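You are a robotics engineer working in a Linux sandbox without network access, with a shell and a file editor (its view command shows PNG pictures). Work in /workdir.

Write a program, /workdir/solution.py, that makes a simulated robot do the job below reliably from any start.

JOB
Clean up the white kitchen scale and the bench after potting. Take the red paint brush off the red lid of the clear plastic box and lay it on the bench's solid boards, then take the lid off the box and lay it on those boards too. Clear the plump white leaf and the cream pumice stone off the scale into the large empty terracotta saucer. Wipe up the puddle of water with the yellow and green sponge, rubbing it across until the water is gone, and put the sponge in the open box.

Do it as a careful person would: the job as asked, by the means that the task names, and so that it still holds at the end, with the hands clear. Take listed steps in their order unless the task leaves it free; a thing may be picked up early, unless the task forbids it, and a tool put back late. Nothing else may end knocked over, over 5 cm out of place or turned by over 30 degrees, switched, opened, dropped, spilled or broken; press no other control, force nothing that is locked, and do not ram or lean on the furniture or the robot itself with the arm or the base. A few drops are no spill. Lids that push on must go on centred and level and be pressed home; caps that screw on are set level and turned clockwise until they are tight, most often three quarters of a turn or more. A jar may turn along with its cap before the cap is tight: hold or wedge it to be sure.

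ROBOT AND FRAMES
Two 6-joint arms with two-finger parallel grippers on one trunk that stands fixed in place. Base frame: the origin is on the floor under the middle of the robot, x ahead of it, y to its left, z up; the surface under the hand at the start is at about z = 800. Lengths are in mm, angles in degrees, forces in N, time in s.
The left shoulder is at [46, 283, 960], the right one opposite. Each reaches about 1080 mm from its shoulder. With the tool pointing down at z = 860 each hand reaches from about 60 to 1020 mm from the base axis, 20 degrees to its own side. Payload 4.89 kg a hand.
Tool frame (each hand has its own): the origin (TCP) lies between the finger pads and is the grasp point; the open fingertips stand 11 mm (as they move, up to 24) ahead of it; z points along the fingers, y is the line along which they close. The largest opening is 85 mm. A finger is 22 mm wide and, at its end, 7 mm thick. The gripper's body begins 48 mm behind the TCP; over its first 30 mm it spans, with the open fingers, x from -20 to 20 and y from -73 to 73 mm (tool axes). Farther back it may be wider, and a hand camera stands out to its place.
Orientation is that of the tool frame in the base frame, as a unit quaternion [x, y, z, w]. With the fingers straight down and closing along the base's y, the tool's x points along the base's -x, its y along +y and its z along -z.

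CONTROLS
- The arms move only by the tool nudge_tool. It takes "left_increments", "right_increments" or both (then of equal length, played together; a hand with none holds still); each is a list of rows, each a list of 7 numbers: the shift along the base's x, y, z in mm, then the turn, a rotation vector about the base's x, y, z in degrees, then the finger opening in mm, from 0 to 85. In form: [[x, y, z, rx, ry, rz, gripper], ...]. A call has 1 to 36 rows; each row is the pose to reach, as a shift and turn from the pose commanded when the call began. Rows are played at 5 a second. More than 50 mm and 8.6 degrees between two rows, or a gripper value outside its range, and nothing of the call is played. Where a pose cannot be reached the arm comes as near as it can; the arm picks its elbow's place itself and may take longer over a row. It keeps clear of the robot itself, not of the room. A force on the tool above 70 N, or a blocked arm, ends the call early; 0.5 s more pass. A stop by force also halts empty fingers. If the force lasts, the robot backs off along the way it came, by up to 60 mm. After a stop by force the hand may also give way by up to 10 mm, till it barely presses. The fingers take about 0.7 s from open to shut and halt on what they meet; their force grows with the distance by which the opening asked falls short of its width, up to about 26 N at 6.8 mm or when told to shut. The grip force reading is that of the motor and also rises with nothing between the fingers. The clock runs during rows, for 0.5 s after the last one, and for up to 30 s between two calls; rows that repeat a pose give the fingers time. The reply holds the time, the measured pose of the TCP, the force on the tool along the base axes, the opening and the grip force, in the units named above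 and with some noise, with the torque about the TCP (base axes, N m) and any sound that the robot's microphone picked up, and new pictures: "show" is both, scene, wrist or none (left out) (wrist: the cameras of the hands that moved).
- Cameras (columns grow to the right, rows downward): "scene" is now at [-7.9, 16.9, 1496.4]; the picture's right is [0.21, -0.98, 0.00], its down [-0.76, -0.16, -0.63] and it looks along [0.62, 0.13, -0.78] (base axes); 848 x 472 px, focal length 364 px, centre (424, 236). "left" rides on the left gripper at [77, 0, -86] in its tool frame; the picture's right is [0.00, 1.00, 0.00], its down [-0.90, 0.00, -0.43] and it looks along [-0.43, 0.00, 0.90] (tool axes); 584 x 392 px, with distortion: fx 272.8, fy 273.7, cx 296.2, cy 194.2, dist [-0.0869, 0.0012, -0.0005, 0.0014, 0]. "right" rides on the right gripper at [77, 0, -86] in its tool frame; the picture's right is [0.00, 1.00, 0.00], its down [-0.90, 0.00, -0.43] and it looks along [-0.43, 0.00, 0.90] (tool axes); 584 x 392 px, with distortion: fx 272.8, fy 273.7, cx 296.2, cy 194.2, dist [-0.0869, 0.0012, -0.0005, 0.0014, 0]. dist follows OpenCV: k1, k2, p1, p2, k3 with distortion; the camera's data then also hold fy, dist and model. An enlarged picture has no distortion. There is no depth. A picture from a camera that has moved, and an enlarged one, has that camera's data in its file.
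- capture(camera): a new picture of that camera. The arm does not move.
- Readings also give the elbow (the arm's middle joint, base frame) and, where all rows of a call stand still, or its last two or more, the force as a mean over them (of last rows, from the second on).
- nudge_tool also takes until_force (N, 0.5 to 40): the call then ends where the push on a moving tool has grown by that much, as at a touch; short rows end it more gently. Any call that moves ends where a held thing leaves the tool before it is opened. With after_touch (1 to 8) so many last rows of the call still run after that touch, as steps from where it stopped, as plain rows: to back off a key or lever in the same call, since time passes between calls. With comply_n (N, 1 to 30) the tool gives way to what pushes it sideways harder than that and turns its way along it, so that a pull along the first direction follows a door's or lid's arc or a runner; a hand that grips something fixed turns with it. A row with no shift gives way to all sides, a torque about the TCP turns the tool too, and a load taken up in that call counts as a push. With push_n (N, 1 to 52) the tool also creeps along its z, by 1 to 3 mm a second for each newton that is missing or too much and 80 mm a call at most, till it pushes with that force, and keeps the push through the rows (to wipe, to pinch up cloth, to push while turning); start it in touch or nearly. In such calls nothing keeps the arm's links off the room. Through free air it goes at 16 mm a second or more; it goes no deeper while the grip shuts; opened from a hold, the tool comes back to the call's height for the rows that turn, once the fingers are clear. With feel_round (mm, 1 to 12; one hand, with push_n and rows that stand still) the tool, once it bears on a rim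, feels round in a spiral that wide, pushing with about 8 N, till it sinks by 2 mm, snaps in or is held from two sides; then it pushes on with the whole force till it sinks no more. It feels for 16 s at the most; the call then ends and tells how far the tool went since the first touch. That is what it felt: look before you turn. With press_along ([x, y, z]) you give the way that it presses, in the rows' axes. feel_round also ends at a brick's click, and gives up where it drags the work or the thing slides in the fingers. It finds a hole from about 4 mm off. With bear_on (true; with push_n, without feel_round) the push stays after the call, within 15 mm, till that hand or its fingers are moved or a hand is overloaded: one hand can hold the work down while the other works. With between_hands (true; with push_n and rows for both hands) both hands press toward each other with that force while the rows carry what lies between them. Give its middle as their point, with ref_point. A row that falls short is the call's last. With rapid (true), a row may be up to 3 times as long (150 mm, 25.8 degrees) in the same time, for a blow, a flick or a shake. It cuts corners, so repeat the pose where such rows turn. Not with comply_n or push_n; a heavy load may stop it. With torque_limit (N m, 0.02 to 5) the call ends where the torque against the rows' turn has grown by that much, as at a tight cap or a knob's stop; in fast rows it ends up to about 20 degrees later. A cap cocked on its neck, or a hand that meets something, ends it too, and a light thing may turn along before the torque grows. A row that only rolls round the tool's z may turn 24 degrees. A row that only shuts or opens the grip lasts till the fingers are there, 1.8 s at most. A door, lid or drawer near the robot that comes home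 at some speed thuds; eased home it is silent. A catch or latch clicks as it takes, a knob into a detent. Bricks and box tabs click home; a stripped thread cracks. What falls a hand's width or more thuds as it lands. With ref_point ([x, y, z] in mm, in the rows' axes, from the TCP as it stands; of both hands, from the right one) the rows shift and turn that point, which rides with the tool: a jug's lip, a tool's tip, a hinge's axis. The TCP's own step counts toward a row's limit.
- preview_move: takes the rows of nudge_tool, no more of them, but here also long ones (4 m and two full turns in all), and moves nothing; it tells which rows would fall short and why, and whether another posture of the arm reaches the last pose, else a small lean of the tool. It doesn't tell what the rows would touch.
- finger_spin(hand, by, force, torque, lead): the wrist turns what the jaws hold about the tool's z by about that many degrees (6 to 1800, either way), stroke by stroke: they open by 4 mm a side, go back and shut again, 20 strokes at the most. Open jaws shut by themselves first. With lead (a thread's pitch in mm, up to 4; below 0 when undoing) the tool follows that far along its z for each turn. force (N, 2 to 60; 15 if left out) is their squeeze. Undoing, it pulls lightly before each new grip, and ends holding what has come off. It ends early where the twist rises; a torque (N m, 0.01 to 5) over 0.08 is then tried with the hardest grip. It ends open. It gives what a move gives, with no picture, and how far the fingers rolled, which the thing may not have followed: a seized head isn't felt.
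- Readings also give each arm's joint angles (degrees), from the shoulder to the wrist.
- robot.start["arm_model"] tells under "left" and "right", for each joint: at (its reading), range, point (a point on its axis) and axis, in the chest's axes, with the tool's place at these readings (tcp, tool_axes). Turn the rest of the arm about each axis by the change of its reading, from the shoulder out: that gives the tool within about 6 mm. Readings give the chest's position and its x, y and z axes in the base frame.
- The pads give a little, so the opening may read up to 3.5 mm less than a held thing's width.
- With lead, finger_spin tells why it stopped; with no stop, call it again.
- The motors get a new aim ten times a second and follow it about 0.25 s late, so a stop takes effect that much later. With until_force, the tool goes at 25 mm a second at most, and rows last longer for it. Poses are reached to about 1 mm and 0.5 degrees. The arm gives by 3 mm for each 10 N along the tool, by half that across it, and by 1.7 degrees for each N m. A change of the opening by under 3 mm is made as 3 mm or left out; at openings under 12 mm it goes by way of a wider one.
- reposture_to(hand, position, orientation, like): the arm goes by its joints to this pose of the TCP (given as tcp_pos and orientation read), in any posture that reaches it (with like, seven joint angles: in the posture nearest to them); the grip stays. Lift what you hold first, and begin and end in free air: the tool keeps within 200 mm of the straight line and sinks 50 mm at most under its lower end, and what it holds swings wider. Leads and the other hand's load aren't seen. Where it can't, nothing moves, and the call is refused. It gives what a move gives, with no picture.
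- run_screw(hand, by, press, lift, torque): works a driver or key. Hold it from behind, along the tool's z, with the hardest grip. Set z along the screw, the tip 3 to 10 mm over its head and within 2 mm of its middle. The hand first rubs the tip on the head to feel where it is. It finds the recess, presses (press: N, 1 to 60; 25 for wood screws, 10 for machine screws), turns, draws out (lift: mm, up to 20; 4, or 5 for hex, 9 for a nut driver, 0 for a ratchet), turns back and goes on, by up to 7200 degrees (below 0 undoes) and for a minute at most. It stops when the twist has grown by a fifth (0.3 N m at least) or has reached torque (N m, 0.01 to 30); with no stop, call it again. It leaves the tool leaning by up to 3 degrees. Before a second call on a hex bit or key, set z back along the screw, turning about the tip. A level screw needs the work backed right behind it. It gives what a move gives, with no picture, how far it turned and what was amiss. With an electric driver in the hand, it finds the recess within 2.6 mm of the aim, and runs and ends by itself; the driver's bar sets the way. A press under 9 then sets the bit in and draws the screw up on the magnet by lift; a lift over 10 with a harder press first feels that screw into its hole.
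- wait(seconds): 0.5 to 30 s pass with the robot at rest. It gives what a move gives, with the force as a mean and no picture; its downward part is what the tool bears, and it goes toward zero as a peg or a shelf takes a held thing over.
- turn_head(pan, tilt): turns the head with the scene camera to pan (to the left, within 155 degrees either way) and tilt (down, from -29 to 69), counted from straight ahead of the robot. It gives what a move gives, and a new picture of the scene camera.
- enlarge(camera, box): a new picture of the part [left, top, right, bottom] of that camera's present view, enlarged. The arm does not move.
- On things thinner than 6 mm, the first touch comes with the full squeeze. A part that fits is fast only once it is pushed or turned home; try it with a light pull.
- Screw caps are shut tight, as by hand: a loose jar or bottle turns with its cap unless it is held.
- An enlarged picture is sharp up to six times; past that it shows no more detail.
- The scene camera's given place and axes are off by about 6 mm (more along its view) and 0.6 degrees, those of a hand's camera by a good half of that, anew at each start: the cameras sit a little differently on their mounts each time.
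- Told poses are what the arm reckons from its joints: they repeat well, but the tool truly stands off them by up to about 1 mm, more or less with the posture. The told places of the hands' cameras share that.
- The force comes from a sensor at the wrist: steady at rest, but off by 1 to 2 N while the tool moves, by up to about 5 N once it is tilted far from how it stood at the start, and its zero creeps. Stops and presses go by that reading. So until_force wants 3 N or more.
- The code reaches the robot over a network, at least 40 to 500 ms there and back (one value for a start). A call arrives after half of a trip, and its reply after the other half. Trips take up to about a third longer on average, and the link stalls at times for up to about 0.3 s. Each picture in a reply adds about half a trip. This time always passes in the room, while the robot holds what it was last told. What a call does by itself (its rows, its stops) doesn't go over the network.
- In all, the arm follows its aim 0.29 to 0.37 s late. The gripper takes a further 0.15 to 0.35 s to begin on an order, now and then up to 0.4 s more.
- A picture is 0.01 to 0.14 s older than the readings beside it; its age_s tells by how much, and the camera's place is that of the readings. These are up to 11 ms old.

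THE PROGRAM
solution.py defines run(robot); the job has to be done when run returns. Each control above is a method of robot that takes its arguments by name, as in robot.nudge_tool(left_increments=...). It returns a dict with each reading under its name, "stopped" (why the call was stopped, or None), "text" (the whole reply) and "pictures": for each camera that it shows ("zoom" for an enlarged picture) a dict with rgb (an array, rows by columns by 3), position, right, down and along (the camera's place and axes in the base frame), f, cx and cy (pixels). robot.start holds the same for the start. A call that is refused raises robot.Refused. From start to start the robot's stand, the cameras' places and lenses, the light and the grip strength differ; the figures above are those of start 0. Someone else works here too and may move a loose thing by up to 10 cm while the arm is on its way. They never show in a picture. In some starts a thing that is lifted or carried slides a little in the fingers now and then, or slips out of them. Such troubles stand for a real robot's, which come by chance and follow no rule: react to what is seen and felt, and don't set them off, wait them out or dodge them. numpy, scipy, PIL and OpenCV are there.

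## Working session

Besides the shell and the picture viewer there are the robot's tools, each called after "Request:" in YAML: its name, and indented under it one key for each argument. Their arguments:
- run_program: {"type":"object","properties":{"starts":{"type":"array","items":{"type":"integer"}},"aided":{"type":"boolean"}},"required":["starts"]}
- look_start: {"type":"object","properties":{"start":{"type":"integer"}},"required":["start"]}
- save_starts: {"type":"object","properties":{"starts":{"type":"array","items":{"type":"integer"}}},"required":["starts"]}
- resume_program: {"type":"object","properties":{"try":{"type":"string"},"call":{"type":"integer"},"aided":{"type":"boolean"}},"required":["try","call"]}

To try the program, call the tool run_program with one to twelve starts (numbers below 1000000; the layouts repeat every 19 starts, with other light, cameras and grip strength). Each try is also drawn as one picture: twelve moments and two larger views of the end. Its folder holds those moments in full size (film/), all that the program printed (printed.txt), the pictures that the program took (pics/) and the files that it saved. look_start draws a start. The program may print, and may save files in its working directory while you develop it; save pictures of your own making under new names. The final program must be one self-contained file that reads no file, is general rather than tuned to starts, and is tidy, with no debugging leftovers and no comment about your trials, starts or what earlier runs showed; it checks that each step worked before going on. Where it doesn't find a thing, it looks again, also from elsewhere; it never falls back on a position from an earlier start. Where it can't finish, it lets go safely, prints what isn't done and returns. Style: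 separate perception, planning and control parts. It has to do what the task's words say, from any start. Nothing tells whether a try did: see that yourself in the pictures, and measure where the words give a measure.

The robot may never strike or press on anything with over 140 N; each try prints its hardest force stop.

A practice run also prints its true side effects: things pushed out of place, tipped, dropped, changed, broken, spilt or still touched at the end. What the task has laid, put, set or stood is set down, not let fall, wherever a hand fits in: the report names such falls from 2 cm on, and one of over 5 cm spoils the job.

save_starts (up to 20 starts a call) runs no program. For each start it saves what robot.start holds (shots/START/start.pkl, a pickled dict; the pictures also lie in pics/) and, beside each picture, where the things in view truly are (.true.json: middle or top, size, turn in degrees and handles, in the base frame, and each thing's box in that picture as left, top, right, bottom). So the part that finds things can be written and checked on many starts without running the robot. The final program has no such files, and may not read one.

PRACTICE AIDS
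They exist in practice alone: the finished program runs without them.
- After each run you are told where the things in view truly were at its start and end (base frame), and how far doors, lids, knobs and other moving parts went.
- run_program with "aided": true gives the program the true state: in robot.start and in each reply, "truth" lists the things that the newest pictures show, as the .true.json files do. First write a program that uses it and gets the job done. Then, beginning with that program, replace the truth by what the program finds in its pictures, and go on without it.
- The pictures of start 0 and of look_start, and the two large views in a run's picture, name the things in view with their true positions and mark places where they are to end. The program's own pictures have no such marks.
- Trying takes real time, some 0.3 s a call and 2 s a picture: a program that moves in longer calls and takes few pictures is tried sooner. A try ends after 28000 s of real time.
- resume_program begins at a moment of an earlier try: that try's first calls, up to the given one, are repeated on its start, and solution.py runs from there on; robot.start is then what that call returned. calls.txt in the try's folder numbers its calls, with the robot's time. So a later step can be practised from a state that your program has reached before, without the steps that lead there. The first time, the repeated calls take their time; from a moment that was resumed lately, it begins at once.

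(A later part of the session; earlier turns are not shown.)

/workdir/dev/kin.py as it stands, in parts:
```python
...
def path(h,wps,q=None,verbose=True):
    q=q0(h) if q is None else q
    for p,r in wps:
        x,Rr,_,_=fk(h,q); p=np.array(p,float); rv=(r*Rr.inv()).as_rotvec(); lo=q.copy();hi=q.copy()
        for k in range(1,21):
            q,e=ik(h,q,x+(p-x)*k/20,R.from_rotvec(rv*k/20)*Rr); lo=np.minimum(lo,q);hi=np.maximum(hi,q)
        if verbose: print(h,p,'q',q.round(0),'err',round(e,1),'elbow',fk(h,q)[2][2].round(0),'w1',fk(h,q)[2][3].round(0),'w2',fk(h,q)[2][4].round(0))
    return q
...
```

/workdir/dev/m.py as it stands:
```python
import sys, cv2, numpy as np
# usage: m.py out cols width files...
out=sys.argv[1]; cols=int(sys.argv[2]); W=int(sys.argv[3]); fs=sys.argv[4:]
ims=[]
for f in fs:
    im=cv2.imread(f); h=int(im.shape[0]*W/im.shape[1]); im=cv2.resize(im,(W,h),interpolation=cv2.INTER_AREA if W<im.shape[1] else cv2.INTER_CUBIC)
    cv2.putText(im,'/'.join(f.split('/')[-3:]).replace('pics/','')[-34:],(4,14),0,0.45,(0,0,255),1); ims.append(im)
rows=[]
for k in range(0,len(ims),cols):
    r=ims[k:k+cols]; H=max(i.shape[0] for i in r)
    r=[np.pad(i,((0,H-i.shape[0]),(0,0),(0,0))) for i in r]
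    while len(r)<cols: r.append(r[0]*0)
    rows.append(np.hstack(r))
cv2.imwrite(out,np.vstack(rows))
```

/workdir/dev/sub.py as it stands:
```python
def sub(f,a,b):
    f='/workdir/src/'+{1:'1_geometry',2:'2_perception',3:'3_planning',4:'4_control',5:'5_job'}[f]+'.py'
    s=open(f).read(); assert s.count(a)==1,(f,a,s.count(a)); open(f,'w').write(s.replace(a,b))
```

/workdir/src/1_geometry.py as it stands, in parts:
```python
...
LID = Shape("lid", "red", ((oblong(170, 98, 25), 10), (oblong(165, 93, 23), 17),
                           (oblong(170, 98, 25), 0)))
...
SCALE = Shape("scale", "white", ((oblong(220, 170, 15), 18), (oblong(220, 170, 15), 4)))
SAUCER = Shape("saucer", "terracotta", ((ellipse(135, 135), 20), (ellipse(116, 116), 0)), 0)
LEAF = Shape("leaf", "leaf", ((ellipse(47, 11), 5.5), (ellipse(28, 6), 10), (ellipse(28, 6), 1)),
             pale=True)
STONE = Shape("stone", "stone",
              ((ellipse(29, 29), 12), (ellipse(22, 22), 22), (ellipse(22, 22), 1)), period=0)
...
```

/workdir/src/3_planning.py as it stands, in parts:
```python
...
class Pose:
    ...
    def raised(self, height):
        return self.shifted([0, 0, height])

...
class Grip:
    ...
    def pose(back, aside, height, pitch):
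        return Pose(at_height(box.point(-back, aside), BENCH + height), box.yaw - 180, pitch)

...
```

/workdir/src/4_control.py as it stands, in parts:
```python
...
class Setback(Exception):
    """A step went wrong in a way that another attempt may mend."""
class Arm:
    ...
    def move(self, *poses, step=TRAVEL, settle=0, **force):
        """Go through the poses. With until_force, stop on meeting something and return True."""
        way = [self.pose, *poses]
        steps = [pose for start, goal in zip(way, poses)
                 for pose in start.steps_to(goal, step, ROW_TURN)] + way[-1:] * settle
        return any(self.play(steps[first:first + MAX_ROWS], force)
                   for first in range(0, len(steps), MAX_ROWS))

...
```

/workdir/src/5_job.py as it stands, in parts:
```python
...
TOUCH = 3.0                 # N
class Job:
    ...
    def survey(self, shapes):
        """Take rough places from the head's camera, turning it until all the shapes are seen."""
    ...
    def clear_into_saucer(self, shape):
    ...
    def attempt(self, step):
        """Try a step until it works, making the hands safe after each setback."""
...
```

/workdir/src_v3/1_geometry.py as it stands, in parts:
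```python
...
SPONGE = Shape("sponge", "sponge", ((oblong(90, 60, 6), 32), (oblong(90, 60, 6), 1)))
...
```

View /workdir/runs/039_start2002/film.png

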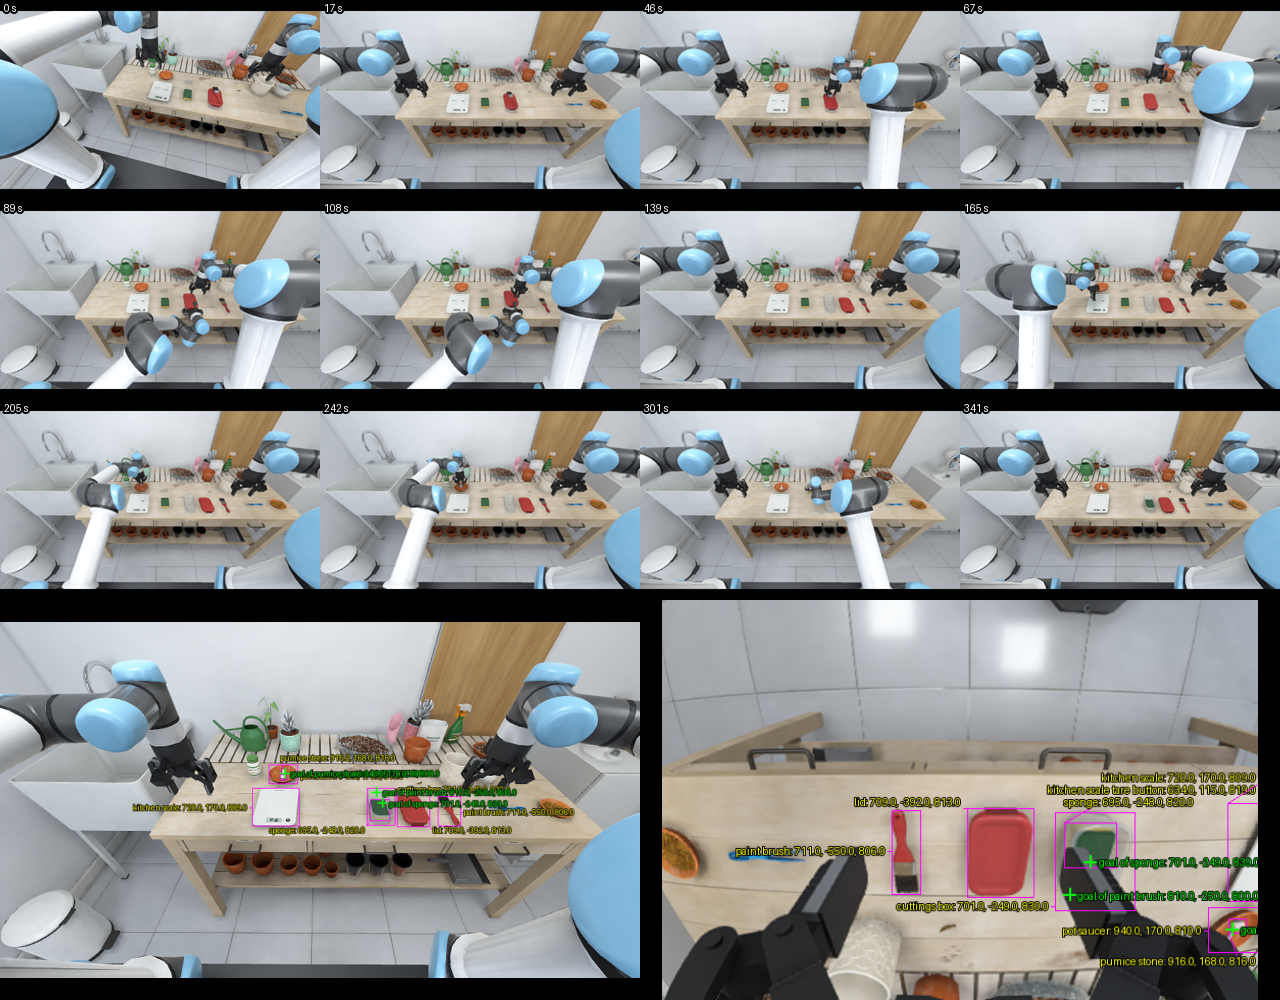

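```bash
cd /workdir && cat dev/wrap.py; cat dev/mk.sh; cat runs/039_start2002/printed.txt; cat runs/039_start2002/pics/107_left.json; cp solution.py solution_clean_v4.py; cp -r src src_v4
```

```text
# ---- dev wrapper
import pickle as _pk, zlib as _zl, time as _tm, traceback as _tb
_run=run; _locate=locate; _fp=find_puddle; _LOG=open('log.txt','w'); _T={}; _DATA=[]
_N={'lid':'lid','box':'cuttings box','sponge':'sponge','standing sponge':'sponge','scale':'kitchen scale','saucer':'pot saucer','leaf':'cocoon plant leaf','stone':'pumice stone','brush':'paint brush'}
def _log(*a): print(*a,file=_LOG,flush=True)
class _R:
    def __init__(s,r): s.r=r; s.start=r.start; s.Refused=r.Refused; s.n=0; s.note(r.start)
    def note(s,rep):
        for t in rep.get('truth') or []:
            n=t['name']
            if 'centre' not in t or (n=='lid' and t['size'][0]<100): continue
            if n in _T and n not in _N.values() and distance(_T[n]['centre'],t['centre'])>4: print('MOVED',n,_T[n]['centre'],t['centre'])
            if n in _T and distance(_T[n]['centre'],t['centre'])>4: _log('      true',n,_T[n]['centre'],'->',t['centre'],t.get('yaw'),t.get('tilt'))
            _T[n]=t
    def __getattr__(s,name):
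        def f(**kw):
            s.n+=1
            rep=getattr(s.r,name)(**kw)
            ex=[x for x in rep['text'].split('\n') if not x.startswith(('clock','left_','right_','chest','head','left joints allow','right joints allow','truth'))]
            ex=' | '.join(ex).replace("the force on the tool changed by as much as was asked; the commanded pose now lies on the row's line, as far along as the tool got","TOUCH")[:200]
            if name=='nudge_tool':
                h='left' if 'left_increments' in kw else 'right'
                _log(s.n,'t%.0f'%rep['clock'],h[0],len(kw[h+'_increments']),np.round(rep[h+'_tcp_pos']),'gap',rep[h+'_finger_gap'],'gf',rep[h+'_gripper_force'],'F',rep[h+'_force'],ex)
            elif name!='preview_move' or 'short' in ex[:40]: _log(s.n,name,ex[:60])
            s.note(rep); return rep
        return f
def locate(view,shape,heights,near,radius):
    t=_locate(view,shape,heights,near,radius); tr=_T.get(_N[shape.name]); e=''
    if t and tr:
        xy=np.array(tr['centre'][:2])+(31*heading(tr['yaw']) if shape is BRUSH else 0)
        e='err %s %.0f'%((t.xy-xy).round(1),wrapped(t.yaw-tr.get('yaw',0)+(90 if shape is SCALE else 0),shape.period or 1e-3))
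    _log('   LOC',shape.name,'none' if t is None else '%s yaw %.0f z %.0f s %.2f'%(t.xy.round(),t.yaw,t.z,t.score),e)
    if not hasattr(view,'_id'):
        view._id=len(_DATA); _DATA.append(dict(lens=view.lens,eye=view.eye,open=view.open>0,off=(View(view.lens).tones-view.tones)[0,0],truth={k:dict(v) for k,v in _T.items()},calls=[]))
    _DATA[view._id]['calls'].append((shape.name,[heights],np.array(near),radius,t and (t.xy,t.yaw,t.z,t.score)))
    return t
def find_puddle(view,near,radius,things):
    p=_fp(view,near,radius,things); _log('   PUDDLE',p and (p.xy.round(),p.area)); return p
def run(robot):
    try: _run(_R(robot))
    finally: open('views.pkl.z','wb').write(_zl.compress(_pk.dumps(_DATA),1))
_ltl=locate_tilted_lid
def locate_tilted_lid(view,near,box):
    t=_ltl(view,near,box); tr=_T.get('lid')
    _log('   TILT',t and '%s yaw %.0f z %.0f tilt %.0f'%(t.placed([0,0,8]).round(),t.yaw,t.z,t.tilt),tr and (tr['centre'],tr['yaw'],tr.get('tilt'))); return t
#!/bin/sh
cat /workdir/src/[1-5]_*.py > /workdir/solution.py
[ "$1" = dev ] && cat /workdir/dev/wrap.py >> /workdir/solution.py
[ -n "$2" ] && cat /workdir/dev/$2.py >> /workdir/solution.py
python3 -m py_compile /workdir/solution.py; rm -rf /workdir/__pycache__
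Setback: left hand: stopped in row 2 (left hand): the force on the tool passed its limit at 70 N (the readings are from after the stop); the commanded pose is now the measured one.
The job is done.
{"position": [736.8, 282.6, 982.9], "right": [0.9988, 0.0493, 0.007], "down": [0.0415, -0.9025, 0.4285], "along": [0.0275, -0.4277, -0.9035], "f": 272.8, "cx": 296.2, "cy": 194.2, "fy": 273.7, "dist": [-0.0869, 0.0012, -0.0005, 0.0014, 0], "model": "radial", "age_s": 0.092}
```

```bash
cd /workdir && python3 dev/m.py viz/a.png 3 584 runs/039_start2002/pics/{103,104,107,123,127,130,133}_left.png runs/039_start2002/film/$(ls runs/039_start2002/film | sed -n 8p); ls runs/039_start2002/film
```

```text
00_0s.png
01_17s.png
02_46s.png
03_67s.png
04_89s.png
05_108s.png
06_139s.png
07_165s.png
08_205s.png
09_242s.png
10_301s.png
11_341s.png
```

View /workdir/viz/a.png

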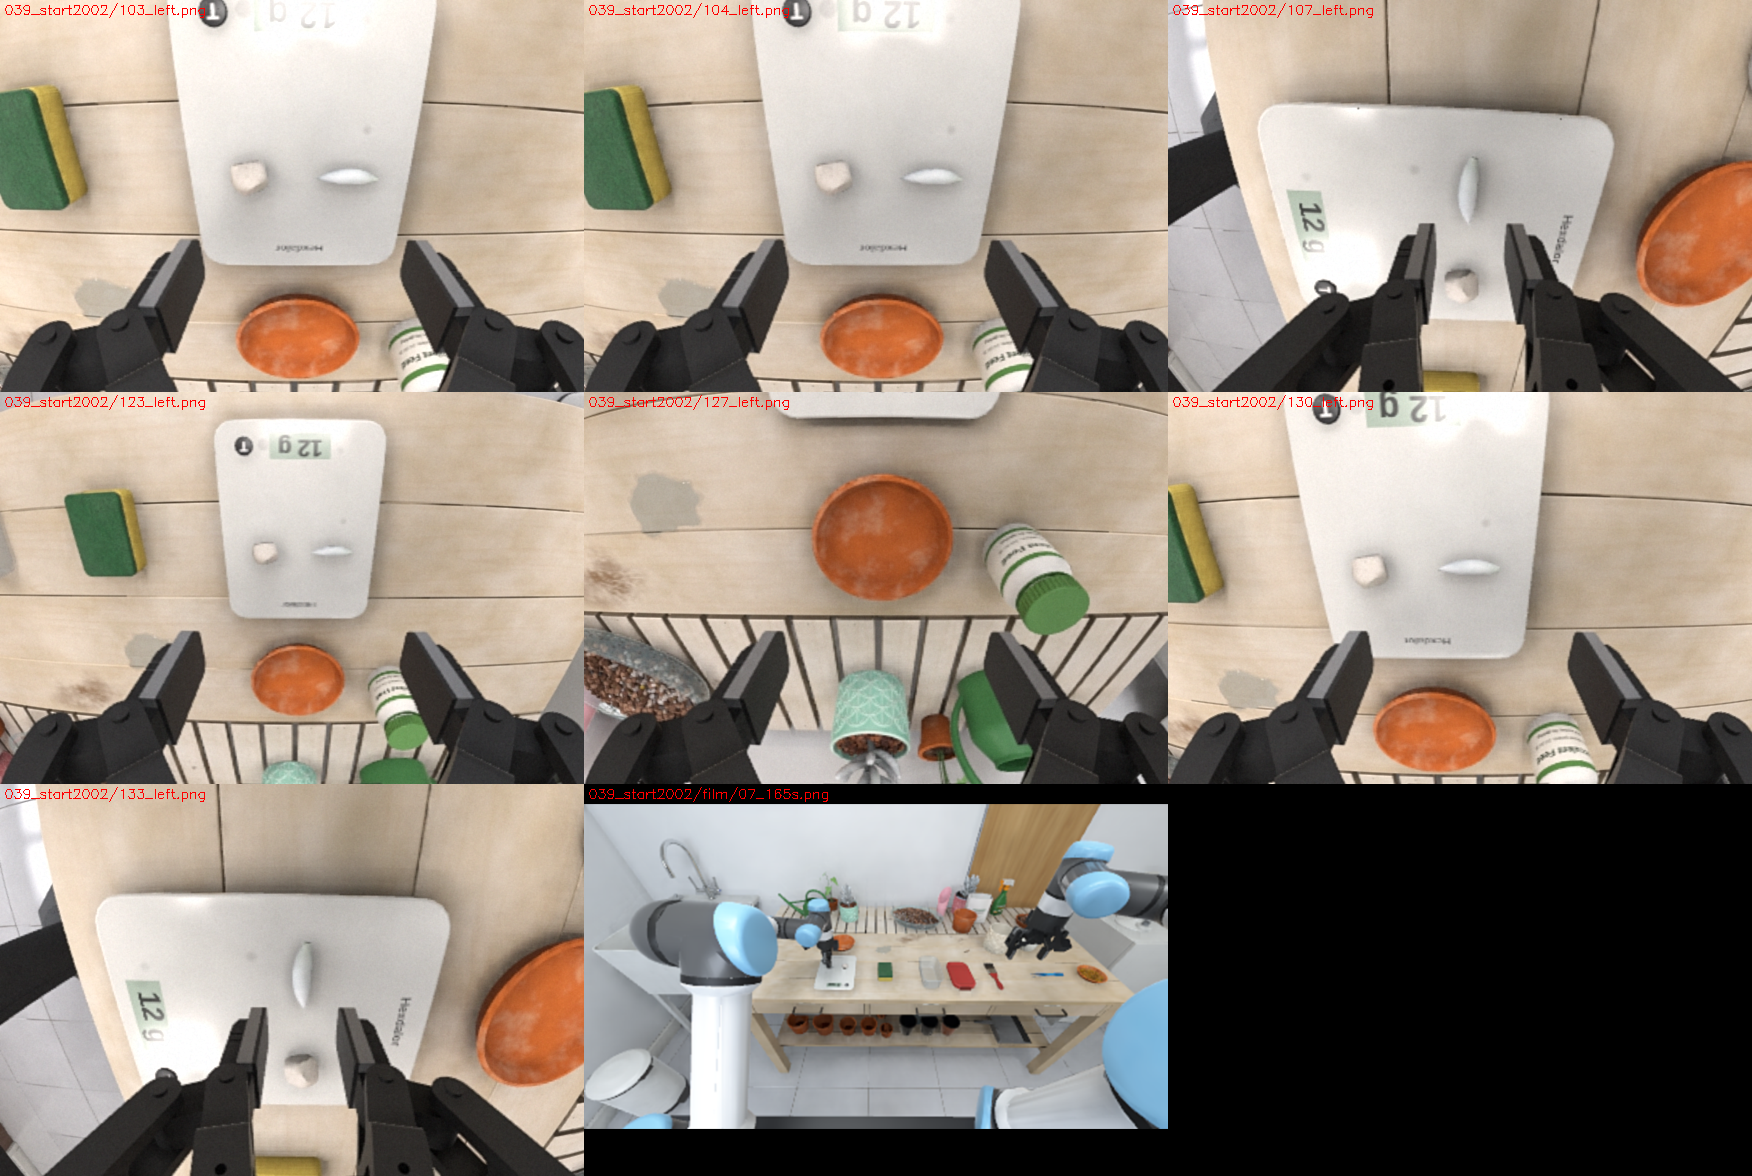

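```bash
cd /workdir && sh dev/mk.sh dev && for f in 095 099 103 104 107 123 127 130 133; do cut -c1-200 runs/039_start2002/pics/${f}_left.json; echo; done
```

```text
{"position": [642.4, 169.9, 1117.7], "right": [0.0038, 1.0, 0.0035], "down": [0.9023, -0.005, 0.431], "along": [0.431, 0.0015, -0.9023], "f": 272.8, "cx": 296.2, "cy": 194.2, "fy": 273.7, "dist": [-0.

{"position": [799.8, 179.0, 1055.6], "right": [-0.0028, 1.0, 0.0063], "down": [0.7942, -0.0016, 0.6077], "along": [0.6077, 0.0067, -0.7941], "f": 272.8, "cx": 296.2, "cy": 194.2, "fy": 273.7, "dist": 

{"position": [662.2, 169.6, 1018.2], "right": [-0.0011, 1.0, 0.0049], "down": [0.903, -0.0011, 0.4297], "along": [0.4297, 0.0049, -0.903], "f": 272.8, "cx": 296.2, "cy": 194.2, "fy": 273.7, "dist": [-

{"position": [662.2, 169.6, 1018.2], "right": [-0.0011, 1.0, 0.0049], "down": [0.9029, -0.0012, 0.4297], "along": [0.4297, 0.005, -0.9029], "f": 272.8, "cx": 296.2, "cy": 194.2, "fy": 273.7, "dist": [

{"position": [736.8, 282.6, 982.9], "right": [0.9988, 0.0493, 0.007], "down": [0.0415, -0.9025, 0.4285], "along": [0.0275, -0.4277, -0.9035], "f": 272.8, "cx": 296.2, "cy": 194.2, "fy": 273.7, "dist":

{"position": [642.2, 170.4, 1118.0], "right": [0.0011, 1.0, -0.0012], "down": [0.9046, -0.0004, 0.4264], "along": [0.4264, -0.0016, -0.9046], "f": 272.8, "cx": 296.2, "cy": 194.2, "fy": 273.7, "dist":

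{"position": [805.4, 170.8, 1056.1], "right": [0.0012, 1.0, 0.0027], "down": [0.7954, -0.0026, 0.606], "along": [0.606, 0.0015, -0.7954], "f": 272.8, "cx": 296.2, "cy": 194.2, "fy": 273.7, "dist": [-0

{"position": [661.7, 206.1, 1018.4], "right": [0.0026, 1.0, -0.0003], "down": [0.9048, -0.0022, 0.4259], "along": [0.4259, -0.0014, -0.9048], "f": 272.8, "cx": 296.2, "cy": 194.2, "fy": 273.7, "dist":

{"position": [736.5, 283.1, 982.9], "right": [0.9999, 0.0157, 0.0024], "down": [0.0132, -0.9044, 0.4266], "along": [0.0089, -0.4265, -0.9044], "f": 272.8, "cx": 296.2, "cy": 194.2, "fy": 273.7, "dist"
```

Request:
run_program:
  starts: [2002]
  aided: true

```text
start 2002: the program ran to its end; ended at 306 s after 190 calls; force stops 0; side effects: none; picture: runs/040_start2002/film.png
truly, at the start (base frame, mm): paint brush middle [717.0, -265.0, 872.0], turned 11.0 degrees; potting bench top [810.0, -250.0, 800.0], turned -90.0 degrees; cuttings box middle [700.0, -250.0, 830.0], turned 1.0 degrees; cocoon plant leaf middle [741.0, 205.0, 823.0], turned -90.0 degrees; pot saucer middle [940.0, 170.0, 810.0], turned -90.0 degrees; pumice stone middle [742.0, 133.0, 829.0], turned -88.0 degrees; sponge middle [720.0, -50.0, 816.0]; lid middle [700.0, -250.0, 859.0], turned 1.0 degrees; kitchen scale tare button middle [634.0, 115.0, 819.0], slid to -0.0 (shut 0.0, open 2.0); shrivelled leaf middle [893.0, -482.0, 803.0], turned -55.0 degrees; kitchen scale middle [720.0, 170.0, 809.0], turned -90.0 degrees; cream glazed pot middle [925.0, -635.0, 858.0], turned -90.0 degrees; tool drawer middle [766.0, -250.0, 705.0], slid to 0.0 (shut 0.0, open 320.0)
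truly, at the end (base frame, mm): paint brush middle [711.0, -550.0, 806.0], turned 0.0 degrees; potting bench top [810.0, -250.0, 800.0], turned -90.0 degrees; cuttings box middle [703.0, -249.0, 830.0], turned 0.0 degrees; cocoon plant leaf middle [959.0, 166.0, 810.0], turned -3.0 degrees; pot saucer middle [940.0, 170.0, 810.0], turned -90.0 degrees; pumice stone middle [916.0, 176.0, 816.0], turned -88.0 degrees; sponge middle [697.0, -249.0, 820.0]; lid middle [709.0, -392.0, 813.0], turned -1.0 degrees; kitchen scale tare button middle [634.0, 115.0, 819.0], slid to -0.0 (shut 0.0, open 2.0); kitchen scale middle [720.0, 170.0, 809.0], turned -90.0 degrees
truly, parts that move: kitchen scale tare button slides from 0 (shut) to 2 (open) mm: -0 at the start, -0 to -0 on the way, -0 at the end; tool drawer slides from 0 (shut) to 320 (open) mm: 0 at the start, 0 to 0 on the way, 0 at the end; label drawer slides from 0 (shut) to 320 (open) mm: 0 at the start, 0 to 0 on the way, 0 at the end; sprung prong of the tweezer spoon turns from 0 (shut) to 15 (open) degrees: -0 at the start, -0 to -0 on the way, -0 at the end; cloth drawer slides from 0 (shut) to 320 (open) mm: 0 at the start, 0 to 0 on the way, 0 at the end
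The job is done.
```

```bash
cd /workdir && grep -n -A22 "LOC leaf" runs/040_start2002/log.txt | head -60; cat > solution.py <<'E'
def run(robot):
    print(robot.start["text"][:1500])
E
```

```text
100:   LOC leaf [741. 205.] yaw -88 z 818 s 0.81 err [-0.4 -0.2] 2
101-84 capture taken
102-   LOC stone [739. 132.] yaw 0 z 818 s 0.88 err [-2.6 -0.5] 0
103-85 t155 l 18 [741. 204. 895.] gap 31.7 gf 0.0 F [0.3, 0.1, 0.0] 
104-86 capture taken
105:   LOC leaf [739. 204.] yaw -89 z 818 s 0.77 err [-2.3 -1.4] 1
106-87 t159 l 2 [739. 204. 890.] gap 31.7 gf 0.2 F [0.3, 0.2, 0.2] 
107-88 t162 l 9 [739. 204. 845.] gap 31.7 gf 0.0 F [-0.4, 0.1, 0.2] 
108-89 t163 l 3 [739. 204. 845.] gap 9.9 gf 26.9 F [-0.3, -0.2, 0.3] 
109-90 preview_move left hand would fall short: row 1 (row 1: joint 3 at its end
110-92 t165 l 2 [739. 204. 861.] gap 9.9 gf 27.0 F [0.1, 0.2, -0.2] 
111-      true cocoon plant leaf [739.0, 204.0, 824.0] -> [739.0, 204.0, 840.0] -89.0 58
112-93 t170 l 25 [953. 169. 860.] gap 9.9 gf 26.9 F [-0.5, 0.4, -0.1] 
113-      true cocoon plant leaf [739.0, 204.0, 840.0] -> [956.0, 169.0, 839.0] 0.0 59
114-94 t171 l 1 [953. 169. 860.] gap 9.9 gf 26.3 F [-0.3, 0.5, -0.2] 
115-95 capture taken
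116-   LOC saucer [940. 170.] yaw 0 z 800 s 0.87 err [-0.3  0.2] 0
117-96 t173 l 2 [954. 170. 850.] gap 9.9 gf 26.6 F [-0.3, 0.1, -0.4] 
118-      true cocoon plant leaf [956.0, 169.0, 839.0] -> [958.0, 170.0, 829.0] 0.0 59
119-97 t176 l 19 [954. 170. 836.] gap 9.9 gf 26.3 F [0.1, 0.3, 0.7] stopped in row 13 (left hand): TOUCH
120-      true cocoon plant leaf [958.0, 170.0, 829.0] -> [958.0, 170.0, 815.0] 0.0 59
121-98 t177 l 3 [954. 170. 836.] gap 24.0 gf 0.2 F [0.0, 0.3, -0.1] 
122-      true cocoon plant leaf [958.0, 170.0, 815.0] -> [959.0, 166.0, 810.0] -3.0 30
123-99 t179 l 5 [954. 170. 886.] gap 24.0 gf 0.1 F [-0.1, 0.3, -0.6] 
124-100 preview_move left hand would fall short: row 1 (row 1: joint 3 at its end
125-103 t181 l 6 [900. 171. 986.] gap 85.1 gf 0.1 F [0.0, 0.0, -0.4] 
126-104 capture taken
127-   LOC saucer [939. 169.] yaw 0 z 800 s 0.85 err [-1.2 -0.8] 0
--
131:   LOC leaf [959. 166.] yaw -5 z 804 s 0.85 err [-0.5 -0.1] -2
132-112 t189 l 9 [ 719.  169. 1030.] gap 85.1 gf 0.1 F [0.1, -0.2, -0.4] 
133-113 capture taken
134-   LOC scale [719. 169.] yaw -0 z 800 s 0.95 err [-1.  -1.3] -0
135-114 preview_move left hand would fall short: row 1 (row 1: joint 3 at its end
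136-116 t193 l 7 [899. 170. 985.] gap 85.1 gf 0.1 F [-0.1, 0.2, -0.2] 
137-117 capture taken
138-   LOC saucer [939. 169.] yaw 0 z 800 s 0.85 err [-1.2 -0.9] 0
139-119 t195 l 7 [739. 132. 931.] gap 85.1 gf 0.0 F [0.2, 0.0, 0.5] 
140-120 capture taken
141-   LOC stone [740. 132.] yaw 0 z 818 s 0.89 err [-2.3 -1.2] 0
142-121 t197 l 3 [740. 132. 895.] gap 52.5 gf 0.1 F [0.3, 0.1, 0.2] 
143-122 capture taken
144-   LOC stone [740. 132.] yaw 0 z 818 s 0.88 err [-2.5 -1.2] 0
145-123 t198 l 2 [739. 132. 890.] gap 52.5 gf 0.0 F [0.0, -0.2, 0.2] 
146-124 t201 l 9 [740. 132. 844.] gap 52.5 gf 0.1 F [0.0, 0.1, 0.2] 
147-125 t203 l 3 [740. 132. 844.] gap 28.2 gf 26.7 F [0.1, 0.4, 0.4] 
148-127 t204 l 2 [740. 132. 861.] gap 28.2 gf 27.0 F [-0.3, 0.0, -0.5] 
149-      true pumice stone [742.0, 133.0, 829.0] -> [742.0, 133.0, 846.0] -89.0 28
150-128 t207 l 11 [913. 173. 861.] gap 28.2 gf 27.2 F [-0.4, 0.1, -0.3] 
151-      true pumice stone [742.0, 133.0, 846.0] -> [915.0, 174.0, 846.0] -89.0 28
152-129 capture taken
153-   LOC saucer [939. 170.] yaw 0 z 800 s 0.74 err [-0.5 -0.2] 0
```

Request:
resume_program:
  try: "039_start2002"
  call: 92
  aided: true

```text
start 2002: the program ran to its end; ended at 166 s after 0 calls; force stops 1, the hardest at 70 N; side effects: sponge was laid on the spill, not wiped over it; picture: runs/041_start2002/film.png
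truly, at the start (base frame, mm): paint brush middle [717.0, -265.0, 872.0], turned 11.0 degrees; potting bench top [810.0, -250.0, 800.0], turned -90.0 degrees; cuttings box middle [700.0, -250.0, 830.0], turned 1.0 degrees; cocoon plant leaf middle [741.0, 205.0, 823.0], turned -90.0 degrees; pot saucer middle [940.0, 170.0, 810.0], turned -90.0 degrees; pumice stone middle [742.0, 133.0, 829.0], turned -88.0 degrees; sponge middle [720.0, -50.0, 816.0]; lid middle [700.0, -250.0, 859.0], turned 1.0 degrees; kitchen scale tare button middle [634.0, 115.0, 819.0], slid to -0.0 (shut 0.0, open 2.0); shrivelled leaf middle [893.0, -482.0, 803.0], turned -55.0 degrees; kitchen scale middle [720.0, 170.0, 809.0], turned -90.0 degrees; cream glazed pot middle [925.0, -635.0, 858.0], turned -90.0 degrees; tool drawer middle [766.0, -250.0, 705.0], slid to 0.0 (shut 0.0, open 320.0)
truly, at the end (base frame, mm): paint brush middle [711.0, -550.0, 806.0], turned 1.0 degrees; potting bench top [810.0, -250.0, 800.0], turned -90.0 degrees; cuttings box middle [700.0, -249.0, 830.0], turned 0.0 degrees; cocoon plant leaf middle [740.0, 205.0, 823.0], turned -90.0 degrees; pot saucer middle [940.0, 170.0, 810.0], turned -90.0 degrees; pumice stone middle [742.0, 133.0, 829.0], turned -88.0 degrees; sponge middle [720.0, -50.0, 816.0]; kitchen scale middle [720.0, 170.0, 809.0], turned -90.0 degrees; kitchen scale tare button middle [634.0, 115.0, 819.0], slid to -0.0 (shut 0.0, open 2.0); label drawer middle [767.0, 288.0, 705.0], slid to 0.0 (shut 0.0, open 320.0); fertiliser jar middle [950.0, 305.0, 849.0], turned -90.0 degrees; lid middle [950.0, 305.0, 894.0], turned -90.0 degrees; lid middle [709.0, -392.0, 813.0], turned 0.0 degrees
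truly, parts that move: kitchen scale tare button slides from 0 (shut) to 2 (open) mm: -0 at the start, -0 to -0 on the way, -0 at the end; tool drawer slides from 0 (shut) to 320 (open) mm: 0 at the start, 0 to 0 on the way, 0 at the end; label drawer slides from 0 (shut) to 320 (open) mm: 0 at the start, 0 to 0 on the way, 0 at the end; sprung prong of the tweezer spoon turns from 0 (shut) to 15 (open) degrees: -0 at the start, -0 to -0 on the way, -0 at the end; cloth drawer slides from 0 (shut) to 320 (open) mm: 0 at the start, 0 to 0 on the way, 0 at the end
clock: 165.9
left_tcp_pos: [739.2, 204.3, 851.8]
left_orientation: [0.705, 0.709, 0.003, 0.002]
left_force: [-1.8, -0.2, 3.3]
left_ft_torque: [0.02, -0.03, -0.01]
left_finger_gap: 0.0
left_gripper_force: 17.0
left_joint angles: [6.8, 38.1, 0.0, 82.8, 121.2, 90.2, -82.8]
left_elbow: [319.9, 382.0, 1294.1]
right_tcp_pos: [500.1, -449.5, 1100.2]
right_orientation: [0.002, 1.0, 0.003, 0.001]
right_force: [1.6, -0.9, -0.2]
right_ft_torque: [0.12, 0.23, 0.02]
right_finger_gap: 85.1
right_gripper_force: 0.2
right_joint angles: [-21.7, -9.5, 0.0, 104.9, 95.4, 89.7, -21.5]
right_elbow: [-3.0, -388.1, 1378.9]
left joints allow a turn about the tool's z of: [90.0, -250.0]
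chest position: [-0.1, -0.2, 959.9]
chest axes: [[1.0, 0.0, 0.0001], [0.0, 1.0, 0.0], [-0.0001, 0.0, 1.0]]
head pan, tilt: [0.1, 43.1]
stops so far: 1, the hardest at 70 N
stopped in row 2 (left hand): the force on the tool passed its limit at 70 N (the readings are from after the stop); the commanded pose is now the measured one
```

Request:
resume_program:
  try: "039_start2002"
  call: 89
  aided: true

```text
start 2002: the program ran to its end; ended at 165 s after 0 calls; force stops 0; side effects: leaf is still touched; sponge was laid on the spill, not wiped over it; picture: runs/042_start2002/film.png
truly, at the start (base frame, mm): paint brush middle [717.0, -265.0, 872.0], turned 11.0 degrees; potting bench top [810.0, -250.0, 800.0], turned -90.0 degrees; cuttings box middle [700.0, -250.0, 830.0], turned 1.0 degrees; cocoon plant leaf middle [741.0, 205.0, 823.0], turned -90.0 degrees; pot saucer middle [940.0, 170.0, 810.0], turned -90.0 degrees; pumice stone middle [742.0, 133.0, 829.0], turned -88.0 degrees; sponge middle [720.0, -50.0, 816.0]; lid middle [700.0, -250.0, 859.0], turned 1.0 degrees; kitchen scale tare button middle [634.0, 115.0, 819.0], slid to -0.0 (shut 0.0, open 2.0); shrivelled leaf middle [893.0, -482.0, 803.0], turned -55.0 degrees; kitchen scale middle [720.0, 170.0, 809.0], turned -90.0 degrees; cream glazed pot middle [925.0, -635.0, 858.0], turned -90.0 degrees; tool drawer middle [766.0, -250.0, 705.0], slid to 0.0 (shut 0.0, open 320.0)
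truly, at the end (base frame, mm): paint brush middle [711.0, -550.0, 806.0], turned 1.0 degrees; potting bench top [810.0, -250.0, 800.0], turned -90.0 degrees; cuttings box middle [700.0, -249.0, 830.0], turned 0.0 degrees; cocoon plant leaf middle [740.0, 205.0, 823.0], turned -90.0 degrees; pot saucer middle [940.0, 170.0, 810.0], turned -90.0 degrees; pumice stone middle [742.0, 133.0, 829.0], turned -88.0 degrees; sponge middle [720.0, -50.0, 816.0]; kitchen scale middle [720.0, 170.0, 809.0], turned -90.0 degrees; kitchen scale tare button middle [634.0, 115.0, 819.0], slid to -0.0 (shut 0.0, open 2.0); label drawer middle [767.0, 288.0, 705.0], slid to 0.0 (shut 0.0, open 320.0); fertiliser jar middle [950.0, 305.0, 849.0], turned -90.0 degrees; lid middle [950.0, 305.0, 894.0], turned -90.0 degrees; lid middle [709.0, -392.0, 813.0], turned 0.0 degrees
truly, parts that move: kitchen scale tare button slides from 0 (shut) to 2 (open) mm: -0 at the start, -0 to -0 on the way, -0 at the end; tool drawer slides from 0 (shut) to 320 (open) mm: 0 at the start, 0 to 0 on the way, 0 at the end; label drawer slides from 0 (shut) to 320 (open) mm: 0 at the start, 0 to 0 on the way, 0 at the end; sprung prong of the tweezer spoon turns from 0 (shut) to 15 (open) degrees: -0 at the start, -0 to -0 on the way, -0 at the end; cloth drawer slides from 0 (shut) to 320 (open) mm: 0 at the start, 0 to 0 on the way, 0 at the end
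clock: 164.8
left_tcp_pos: [739.7, 204.2, 847.1]
left_orientation: [0.705, 0.709, 0.003, 0.001]
left_force: [0.0, 0.0, 3.5]
left_mean force: [-0.17, 0.08, 2.27]
left_ft_torque: [0.03, 0.02, -0.02]
left_finger_gap: 9.3
left_gripper_force: 27.2
left_joint angles: [6.8, 38.5, 0.0, 82.9, 121.8, 90.2, -82.8]
left_elbow: [321.9, 382.1, 1293.1]
right_tcp_pos: [500.4, -449.8, 1099.9]
right_orientation: [0.002, 1.0, 0.003, 0.001]
right_force: [0.9, -0.3, -0.3]
right_mean force: [0.79, -0.39, -0.38]
right_ft_torque: [0.03, 0.14, -0.01]
right_finger_gap: 85.1
right_gripper_force: 0.1
right_joint angles: [-21.7, -9.5, 0.0, 104.9, 95.4, 89.7, -21.5]
right_elbow: [-2.0, -388.0, 1379.0]
left joints allow a turn about the tool's z of: [90.0, -250.0]
chest position: [-0.1, -0.2, 959.9]
chest axes: [[1.0, 0.0, 0.0001], [0.0, 1.0, 0.0], [-0.0001, 0.0, 1.0]]
head pan, tilt: [0.1, 43.1]
```

Request:
resume_program:
  try: "039_start2002"
  call: 88
  aided: true

```text
start 2002: the program ran to its end; ended at 163 s after 0 calls; force stops 0; side effects: sponge was laid on the spill, not wiped over it; picture: runs/043_start2002/film.png
truly, at the start (base frame, mm): paint brush middle [717.0, -265.0, 872.0], turned 11.0 degrees; potting bench top [810.0, -250.0, 800.0], turned -90.0 degrees; cuttings box middle [700.0, -250.0, 830.0], turned 1.0 degrees; cocoon plant leaf middle [741.0, 205.0, 823.0], turned -90.0 degrees; pot saucer middle [940.0, 170.0, 810.0], turned -90.0 degrees; pumice stone middle [742.0, 133.0, 829.0], turned -88.0 degrees; sponge middle [720.0, -50.0, 816.0]; lid middle [700.0, -250.0, 859.0], turned 1.0 degrees; kitchen scale tare button middle [634.0, 115.0, 819.0], slid to -0.0 (shut 0.0, open 2.0); shrivelled leaf middle [893.0, -482.0,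 803.0], turned -55.0 degrees; kitchen scale middle [720.0, 170.0, 809.0], turned -90.0 degrees; cream glazed pot middle [925.0, -635.0, 858.0], turned -90.0 degrees; tool drawer middle [766.0, -250.0, 705.0], slid to 0.0 (shut 0.0, open 320.0)
truly, at the end (base frame, mm): paint brush middle [711.0, -550.0, 806.0], turned 1.0 degrees; potting bench top [810.0, -250.0, 800.0], turned -90.0 degrees; cuttings box middle [700.0, -249.0, 830.0], turned 0.0 degrees; cocoon plant leaf middle [741.0, 205.0, 823.0], turned -90.0 degrees; pot saucer middle [940.0, 170.0, 810.0], turned -90.0 degrees; pumice stone middle [742.0, 133.0, 829.0], turned -88.0 degrees; sponge middle [720.0, -50.0, 816.0]; kitchen scale middle [720.0, 170.0, 809.0], turned -90.0 degrees; kitchen scale tare button middle [634.0, 115.0, 819.0], slid to -0.0 (shut 0.0, open 2.0); label drawer middle [767.0, 288.0, 705.0], slid to 0.0 (shut 0.0, open 320.0); fertiliser jar middle [950.0, 305.0, 849.0], turned -90.0 degrees; lid middle [950.0, 305.0, 894.0], turned -90.0 degrees; lid middle [709.0, -392.0, 813.0], turned 0.0 degrees
truly, parts that move: kitchen scale tare button slides from 0 (shut) to 2 (open) mm: -0 at the start, -0 to -0 on the way, -0 at the end; tool drawer slides from 0 (shut) to 320 (open) mm: 0 at the start, 0 to 0 on the way, 0 at the end; label drawer slides from 0 (shut) to 320 (open) mm: 0 at the start, 0 to 0 on the way, 0 at the end; sprung prong of the tweezer spoon turns from 0 (shut) to 15 (open) degrees: -0 at the start, -0 to -0 on the way, -0 at the end; cloth drawer slides from 0 (shut) to 320 (open) mm: 0 at the start, 0 to 0 on the way, 0 at the end
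clock: 163.1
left_tcp_pos: [739.5, 204.2, 845.5]
left_orientation: [0.705, 0.709, 0.003, 0.001]
left_force: [0.1, -0.1, 0.2]
left_ft_torque: [0.04, 0.02, 0.0]
left_finger_gap: 31.7
left_gripper_force: 0.0
left_joint angles: [6.8, 38.6, 0.0, 83.0, 121.9, 90.2, -82.8]
left_elbow: [321.9, 381.0, 1292.1]
right_tcp_pos: [500.2, -449.5, 1100.1]
right_orientation: [0.002, 1.0, 0.003, 0.001]
right_force: [0.9, -0.3, -0.4]
right_ft_torque: [0.03, 0.14, 0.0]
right_finger_gap: 85.1
right_gripper_force: 0.2
right_joint angles: [-21.7, -9.5, 0.0, 104.9, 95.4, 89.7, -21.5]
right_elbow: [-2.0, -388.1, 1378.9]
left joints allow a turn about the tool's z of: [90.0, -250.0]
chest position: [0.0, -0.2, 959.9]
chest axes: [[1.0, 0.0, 0.0], [0.0, 1.0, 0.0], [0.0, 0.0, 1.0]]
head pan, tilt: [0.1, 43.1]
```

```bash
cd /workdir && for f in $(ls -d runs/0[2-4]*/log.txt); do grep -E " l 3 \[.*gap (8|9|10|11|12)\.[0-9] gf [12]" $f | head -1 | cut -c1-100 | sed "s|^|$(dirname $f | cut -c6-) |"; done | head -120
```

```text
022_start14 118 t213 l 3 [688. 156. 845.] gap 9.9 gf 25.8 F [0.1, 0.3, 0.8] 
022_start5 93 t187 l 3 [689. 207. 845.] gap 10.9 gf 28.6 F [0.2, -0.2, 0.8] 
024_start24 142 t302 l 3 [688. 207. 844.] gap 11.5 gf 29.8 F [-0.2, 0.4, -0.6] 
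033_start1035 89 t180 l 3 [691. 198. 845.] gap 11.6 gf 28.8 F [0.4, 0.2, -0.2] 
033_start1078 89 t193 l 3 [691. 156. 844.] gap 11.6 gf 27.7 F [1.0, 0.5, 0.1] 
036_start1047 119 t243 l 3 [688. 155. 845.] gap 10.9 gf 20.4 F [-0.3, -0.2, 1.7] 
036_start1069 110 t223 l 3 [691. 208. 845.] gap 11.5 gf 23.0 F [-0.7, -0.2, 0.7] 
036_start1072 149 t349 l 3 [688. 258. 845.] gap 10.9 gf 27.6 F [-0.5, -0.3, -0.3] 
037_start1005 113 t232 l 3 [740. 209. 845.] gap 11.6 gf 24.4 F [-0.6, -0.1, 0.3] 
040_start2002 89 t163 l 3 [739. 204. 845.] gap 9.9 gf 26.9 F [-0.3, -0.2, 0.3] 
```

```bash
cd /workdir && for f in runs/0*/log.txt; do if grep -q "left the tool" $f; then d=$(dirname $f); if ! grep -q "x_slip\|FAKE\|fake" $d/solution.py; then echo "== $d"; grep -B7 "left the tool" $f | grep -v "true\|LOC" | cut -c1-130 | head -8; fi; fi; done | head -150
```

```text
== runs/018_start5
21 capture taken
22 t62 r 2 [ 697. -260.  940.] gap 58.0 gf 0.0 F [0.1, -0.1, -0.1] 
23 t65 r 9 [ 697. -259.  895.] gap 58.0 gf 0.1 F [0.6, -0.1, 0.2] 
24 t67 r 3 [ 697. -259.  895.] gap 38.5 gf 28.6 F [0.5, 0.2, 0.6] 
25 t69 r 3 [ 697. -259.  911.] gap 38.5 gf 27.8 F [0.0, -0.1, -0.3] 
26 t71 r 19 [ 694. -354.  886.] gap 16.9 gf 1.6 F [-0.1, 0.1, 0.3] stopped in row 7 (right hand): the held thing left the tool; th
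== runs/019_start14
49 t110 r 22 [ 650. -342.  887.] gap 30.0 gf 0.1 F [0.6, -0.1, 1.3] stopped in row 20 (right hand): TOUCH
50 t111 r 1 [ 650. -341.  888.] gap 30.0 gf 0.0 F [0.6, 0.1, 0.3] 
51 t113 r 3 [ 650. -341.  888.] gap 12.0 gf 25.2 F [0.9, 0.0, 0.2] 
52 t116 r 8 [ 650. -341.  896.] gap 12.0 gf 25.5 F [0.0, -0.4, -0.2] heard: pop
53 t117 r 4 [ 649. -340.  926.] gap 12.0 gf 25.8 F [0.4, -0.2, -0.3] 
54 t119 r 13 [ 655. -432.  925.] gap 0.0 gf 20.5 F [0.3, 0.0, 0.2] stopped in row 6 (right hand): the held thing left the tool; th
== runs/020_start6
17 t308 r 12 [ 803. -163.  863.] gap 24.8 gf 2.5 F [-1.2, 2.1, 0.1] 
18 t310 r 14 [ 803. -162.  850.] gap 24.8 gf 3.3 F [-1.6, 2.3, 1.6] stopped in row 10 (right hand): TOUCH
19 t312 r 1 [ 802. -163.  849.] gap 24.8 gf 3.0 F [-1.1, 3.0, 2.6] 
20 t315 r 11 [803. -38. 847.] gap 24.8 gf 2.6 F [-1.1, 0.5, 2.1] 
21 t317 r 11 [ 803. -158.  848.] gap 24.4 gf 0.1 F [-1.1, 2.1, 0.7] stopped in row 11 (right hand): the held thing left the tool; 
--
39 t347 r 11 [ 803. -163.  863.] gap 24.8 gf 1.9 F [-0.6, 2.1, 0.0] 
40 t350 r 14 [ 802. -163.  850.] gap 24.8 gf 3.2 F [-1.7, 2.3, 2.2] stopped in row 10 (right hand): TOUCH
== runs/022_start14
53 t106 r 3 [ 650. -339.  889.] gap 12.0 gf 25.7 F [0.4, -1.3, 0.7] heard: pop
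54 t108 r 8 [ 650. -340.  897.] gap 12.0 gf 25.9 F [0.4, -0.3, 0.0] 
55 t110 r 3 [ 650. -340.  919.] gap 12.0 gf 25.9 F [0.8, 0.1, 0.3] 
56 t110 r 1 [ 650. -341.  925.] gap 12.0 gf 25.5 F [0.7, -0.2, 0.2] 
57 t113 r 13 [ 658. -482.  865.] gap 0.0 gf 20.5 F [0.1, 0.2, 0.6] stopped in row 12 (right hand): the held thing left the tool; t
== runs/033_start1081
20 t47 r 11 [ 746. -261.  945.] gap 58.3 gf 0.0 F [0.1, -0.2, 0.0] 
21 capture taken
22 t52 r 2 [ 748. -261.  940.] gap 58.3 gf 0.0 F [-0.1, 0.4, 0.1] 
23 t55 r 9 [ 747. -260.  894.] gap 58.0 gf 0.2 F [0.0, 0.2, 0.0] 
24 t57 r 3 [ 747. -260.  895.] gap 38.3 gf 34.8 F [0.3, 0.1, 1.3] 
25 t59 r 3 [ 747. -260.  911.] gap 38.3 gf 0.0 F [0.1, 0.4, -0.2] 
26 t60 r 22 [ 747. -263.  913.] gap 0.0 gf 27.5 F [0.0, 0.6, 0.1] stopped in row 1 (right hand): the held thing left the tool; the
--
```

```bash
cd /workdir && python3 - <<'E'
import sys; sys.path.insert(0,'dev')
from sub import sub
sub(3,"LEAF: Grip((0, 0), 2, 11.5, 32, leeway=10),","LEAF: Grip((0, 0), 1, 11.5, 32, leeway=10),")
sub(5,'''        if shape is LID:
            # One finger comes down on the lid's sunken middle, the other outside its rim.
            arm.move(pose.raised(14), step=5, until_force=TOUCH)
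            if not arm.move(pose.raised(-17), step=1, until_force=TOUCH):
                raise Setback("the fingers did not meet the lid")
            arm.move(arm.pose.raised(0.5))
            if arm.pose.position[2] < pose.position[2] - 8:
                arm.load_width = 0.0    # it lies upside down and is taken by its thin skirt
        elif arm.move(pose, step=5, until_force=4) and arm.pose.position[2] > pose.position[2] + 5:
            self.room[shape] += 12
            raise Setback(f"the hand met something on the way to the {shape.name}")
''','''        if shape is LID:
            # One finger comes down on the lid's sunken middle, the other outside its rim.
            arm.move(pose.raised(14), step=5, until_force=TOUCH)
            if not arm.move(pose.raised(-17), step=1, until_force=TOUCH):
                raise Setback("the fingers did not meet the lid")
            arm.move(arm.pose.raised(0.5))
            if arm.pose.position[2] < pose.position[2] - 8:
                arm.load_width = 0.0    # it lies upside down and is taken by its thin skirt
        elif arm.move(pose, step=5, until_force=4) and arm.pose.position[2] > pose.position[2] + 5:
            self.room[shape] += 12
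            raise Setback(f"the hand met something on the way to the {shape.name}")
        if shape is LEAF:
            # It is low and round, and stays only in fingers that reach down to what it lies on.
            arm.move(pose.raised(-8), step=1, until_force=TOUCH)
            arm.move(arm.pose.raised(1.5))
''')
E
sh dev/mk.sh dev; cat dev/x_res.py; sed -n 78,90p runs/039_start2002/calls.txt
```

```text
def _run(robot):
    job=Job(robot); job.box_open=True
    job.things[BOX]=Thing(BOX,np.array([650.,-250]),0,800); job.things[LID]=Thing(LID,np.array([690.,-380]),0,805); job.things[BRUSH]=Thing(BRUSH,np.array([692.,-550]),0,800)
    print(job.attempt(job.take_lid_off))
78 143.1 s preview_move
79 145.1 s nudge_tool
80 145.1 s capture
81 145.9 s preview_move
82 148.2 s nudge_tool
83 148.3 s capture
84 151.4 s capture
85 156.1 s nudge_tool
86 156.2 s capture
87 160.5 s nudge_tool
88 163.1 s nudge_tool
89 164.8 s nudge_tool
90 164.9 s preview_move
```

```bash
cd /workdir && cat > dev/x_leaf.py <<'E'
def _run(robot):
    job=Job(robot); job.box_open=True
    job.survey([SPONGE, SCALE, SAUCER])
    print(job.attempt(lambda: job.clear_into_saucer(LEAF)))
    print(job.attempt(lambda: job.clear_into_saucer(STONE)))
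E
sh dev/mk.sh dev x_leaf
```

```text
(no output)
```

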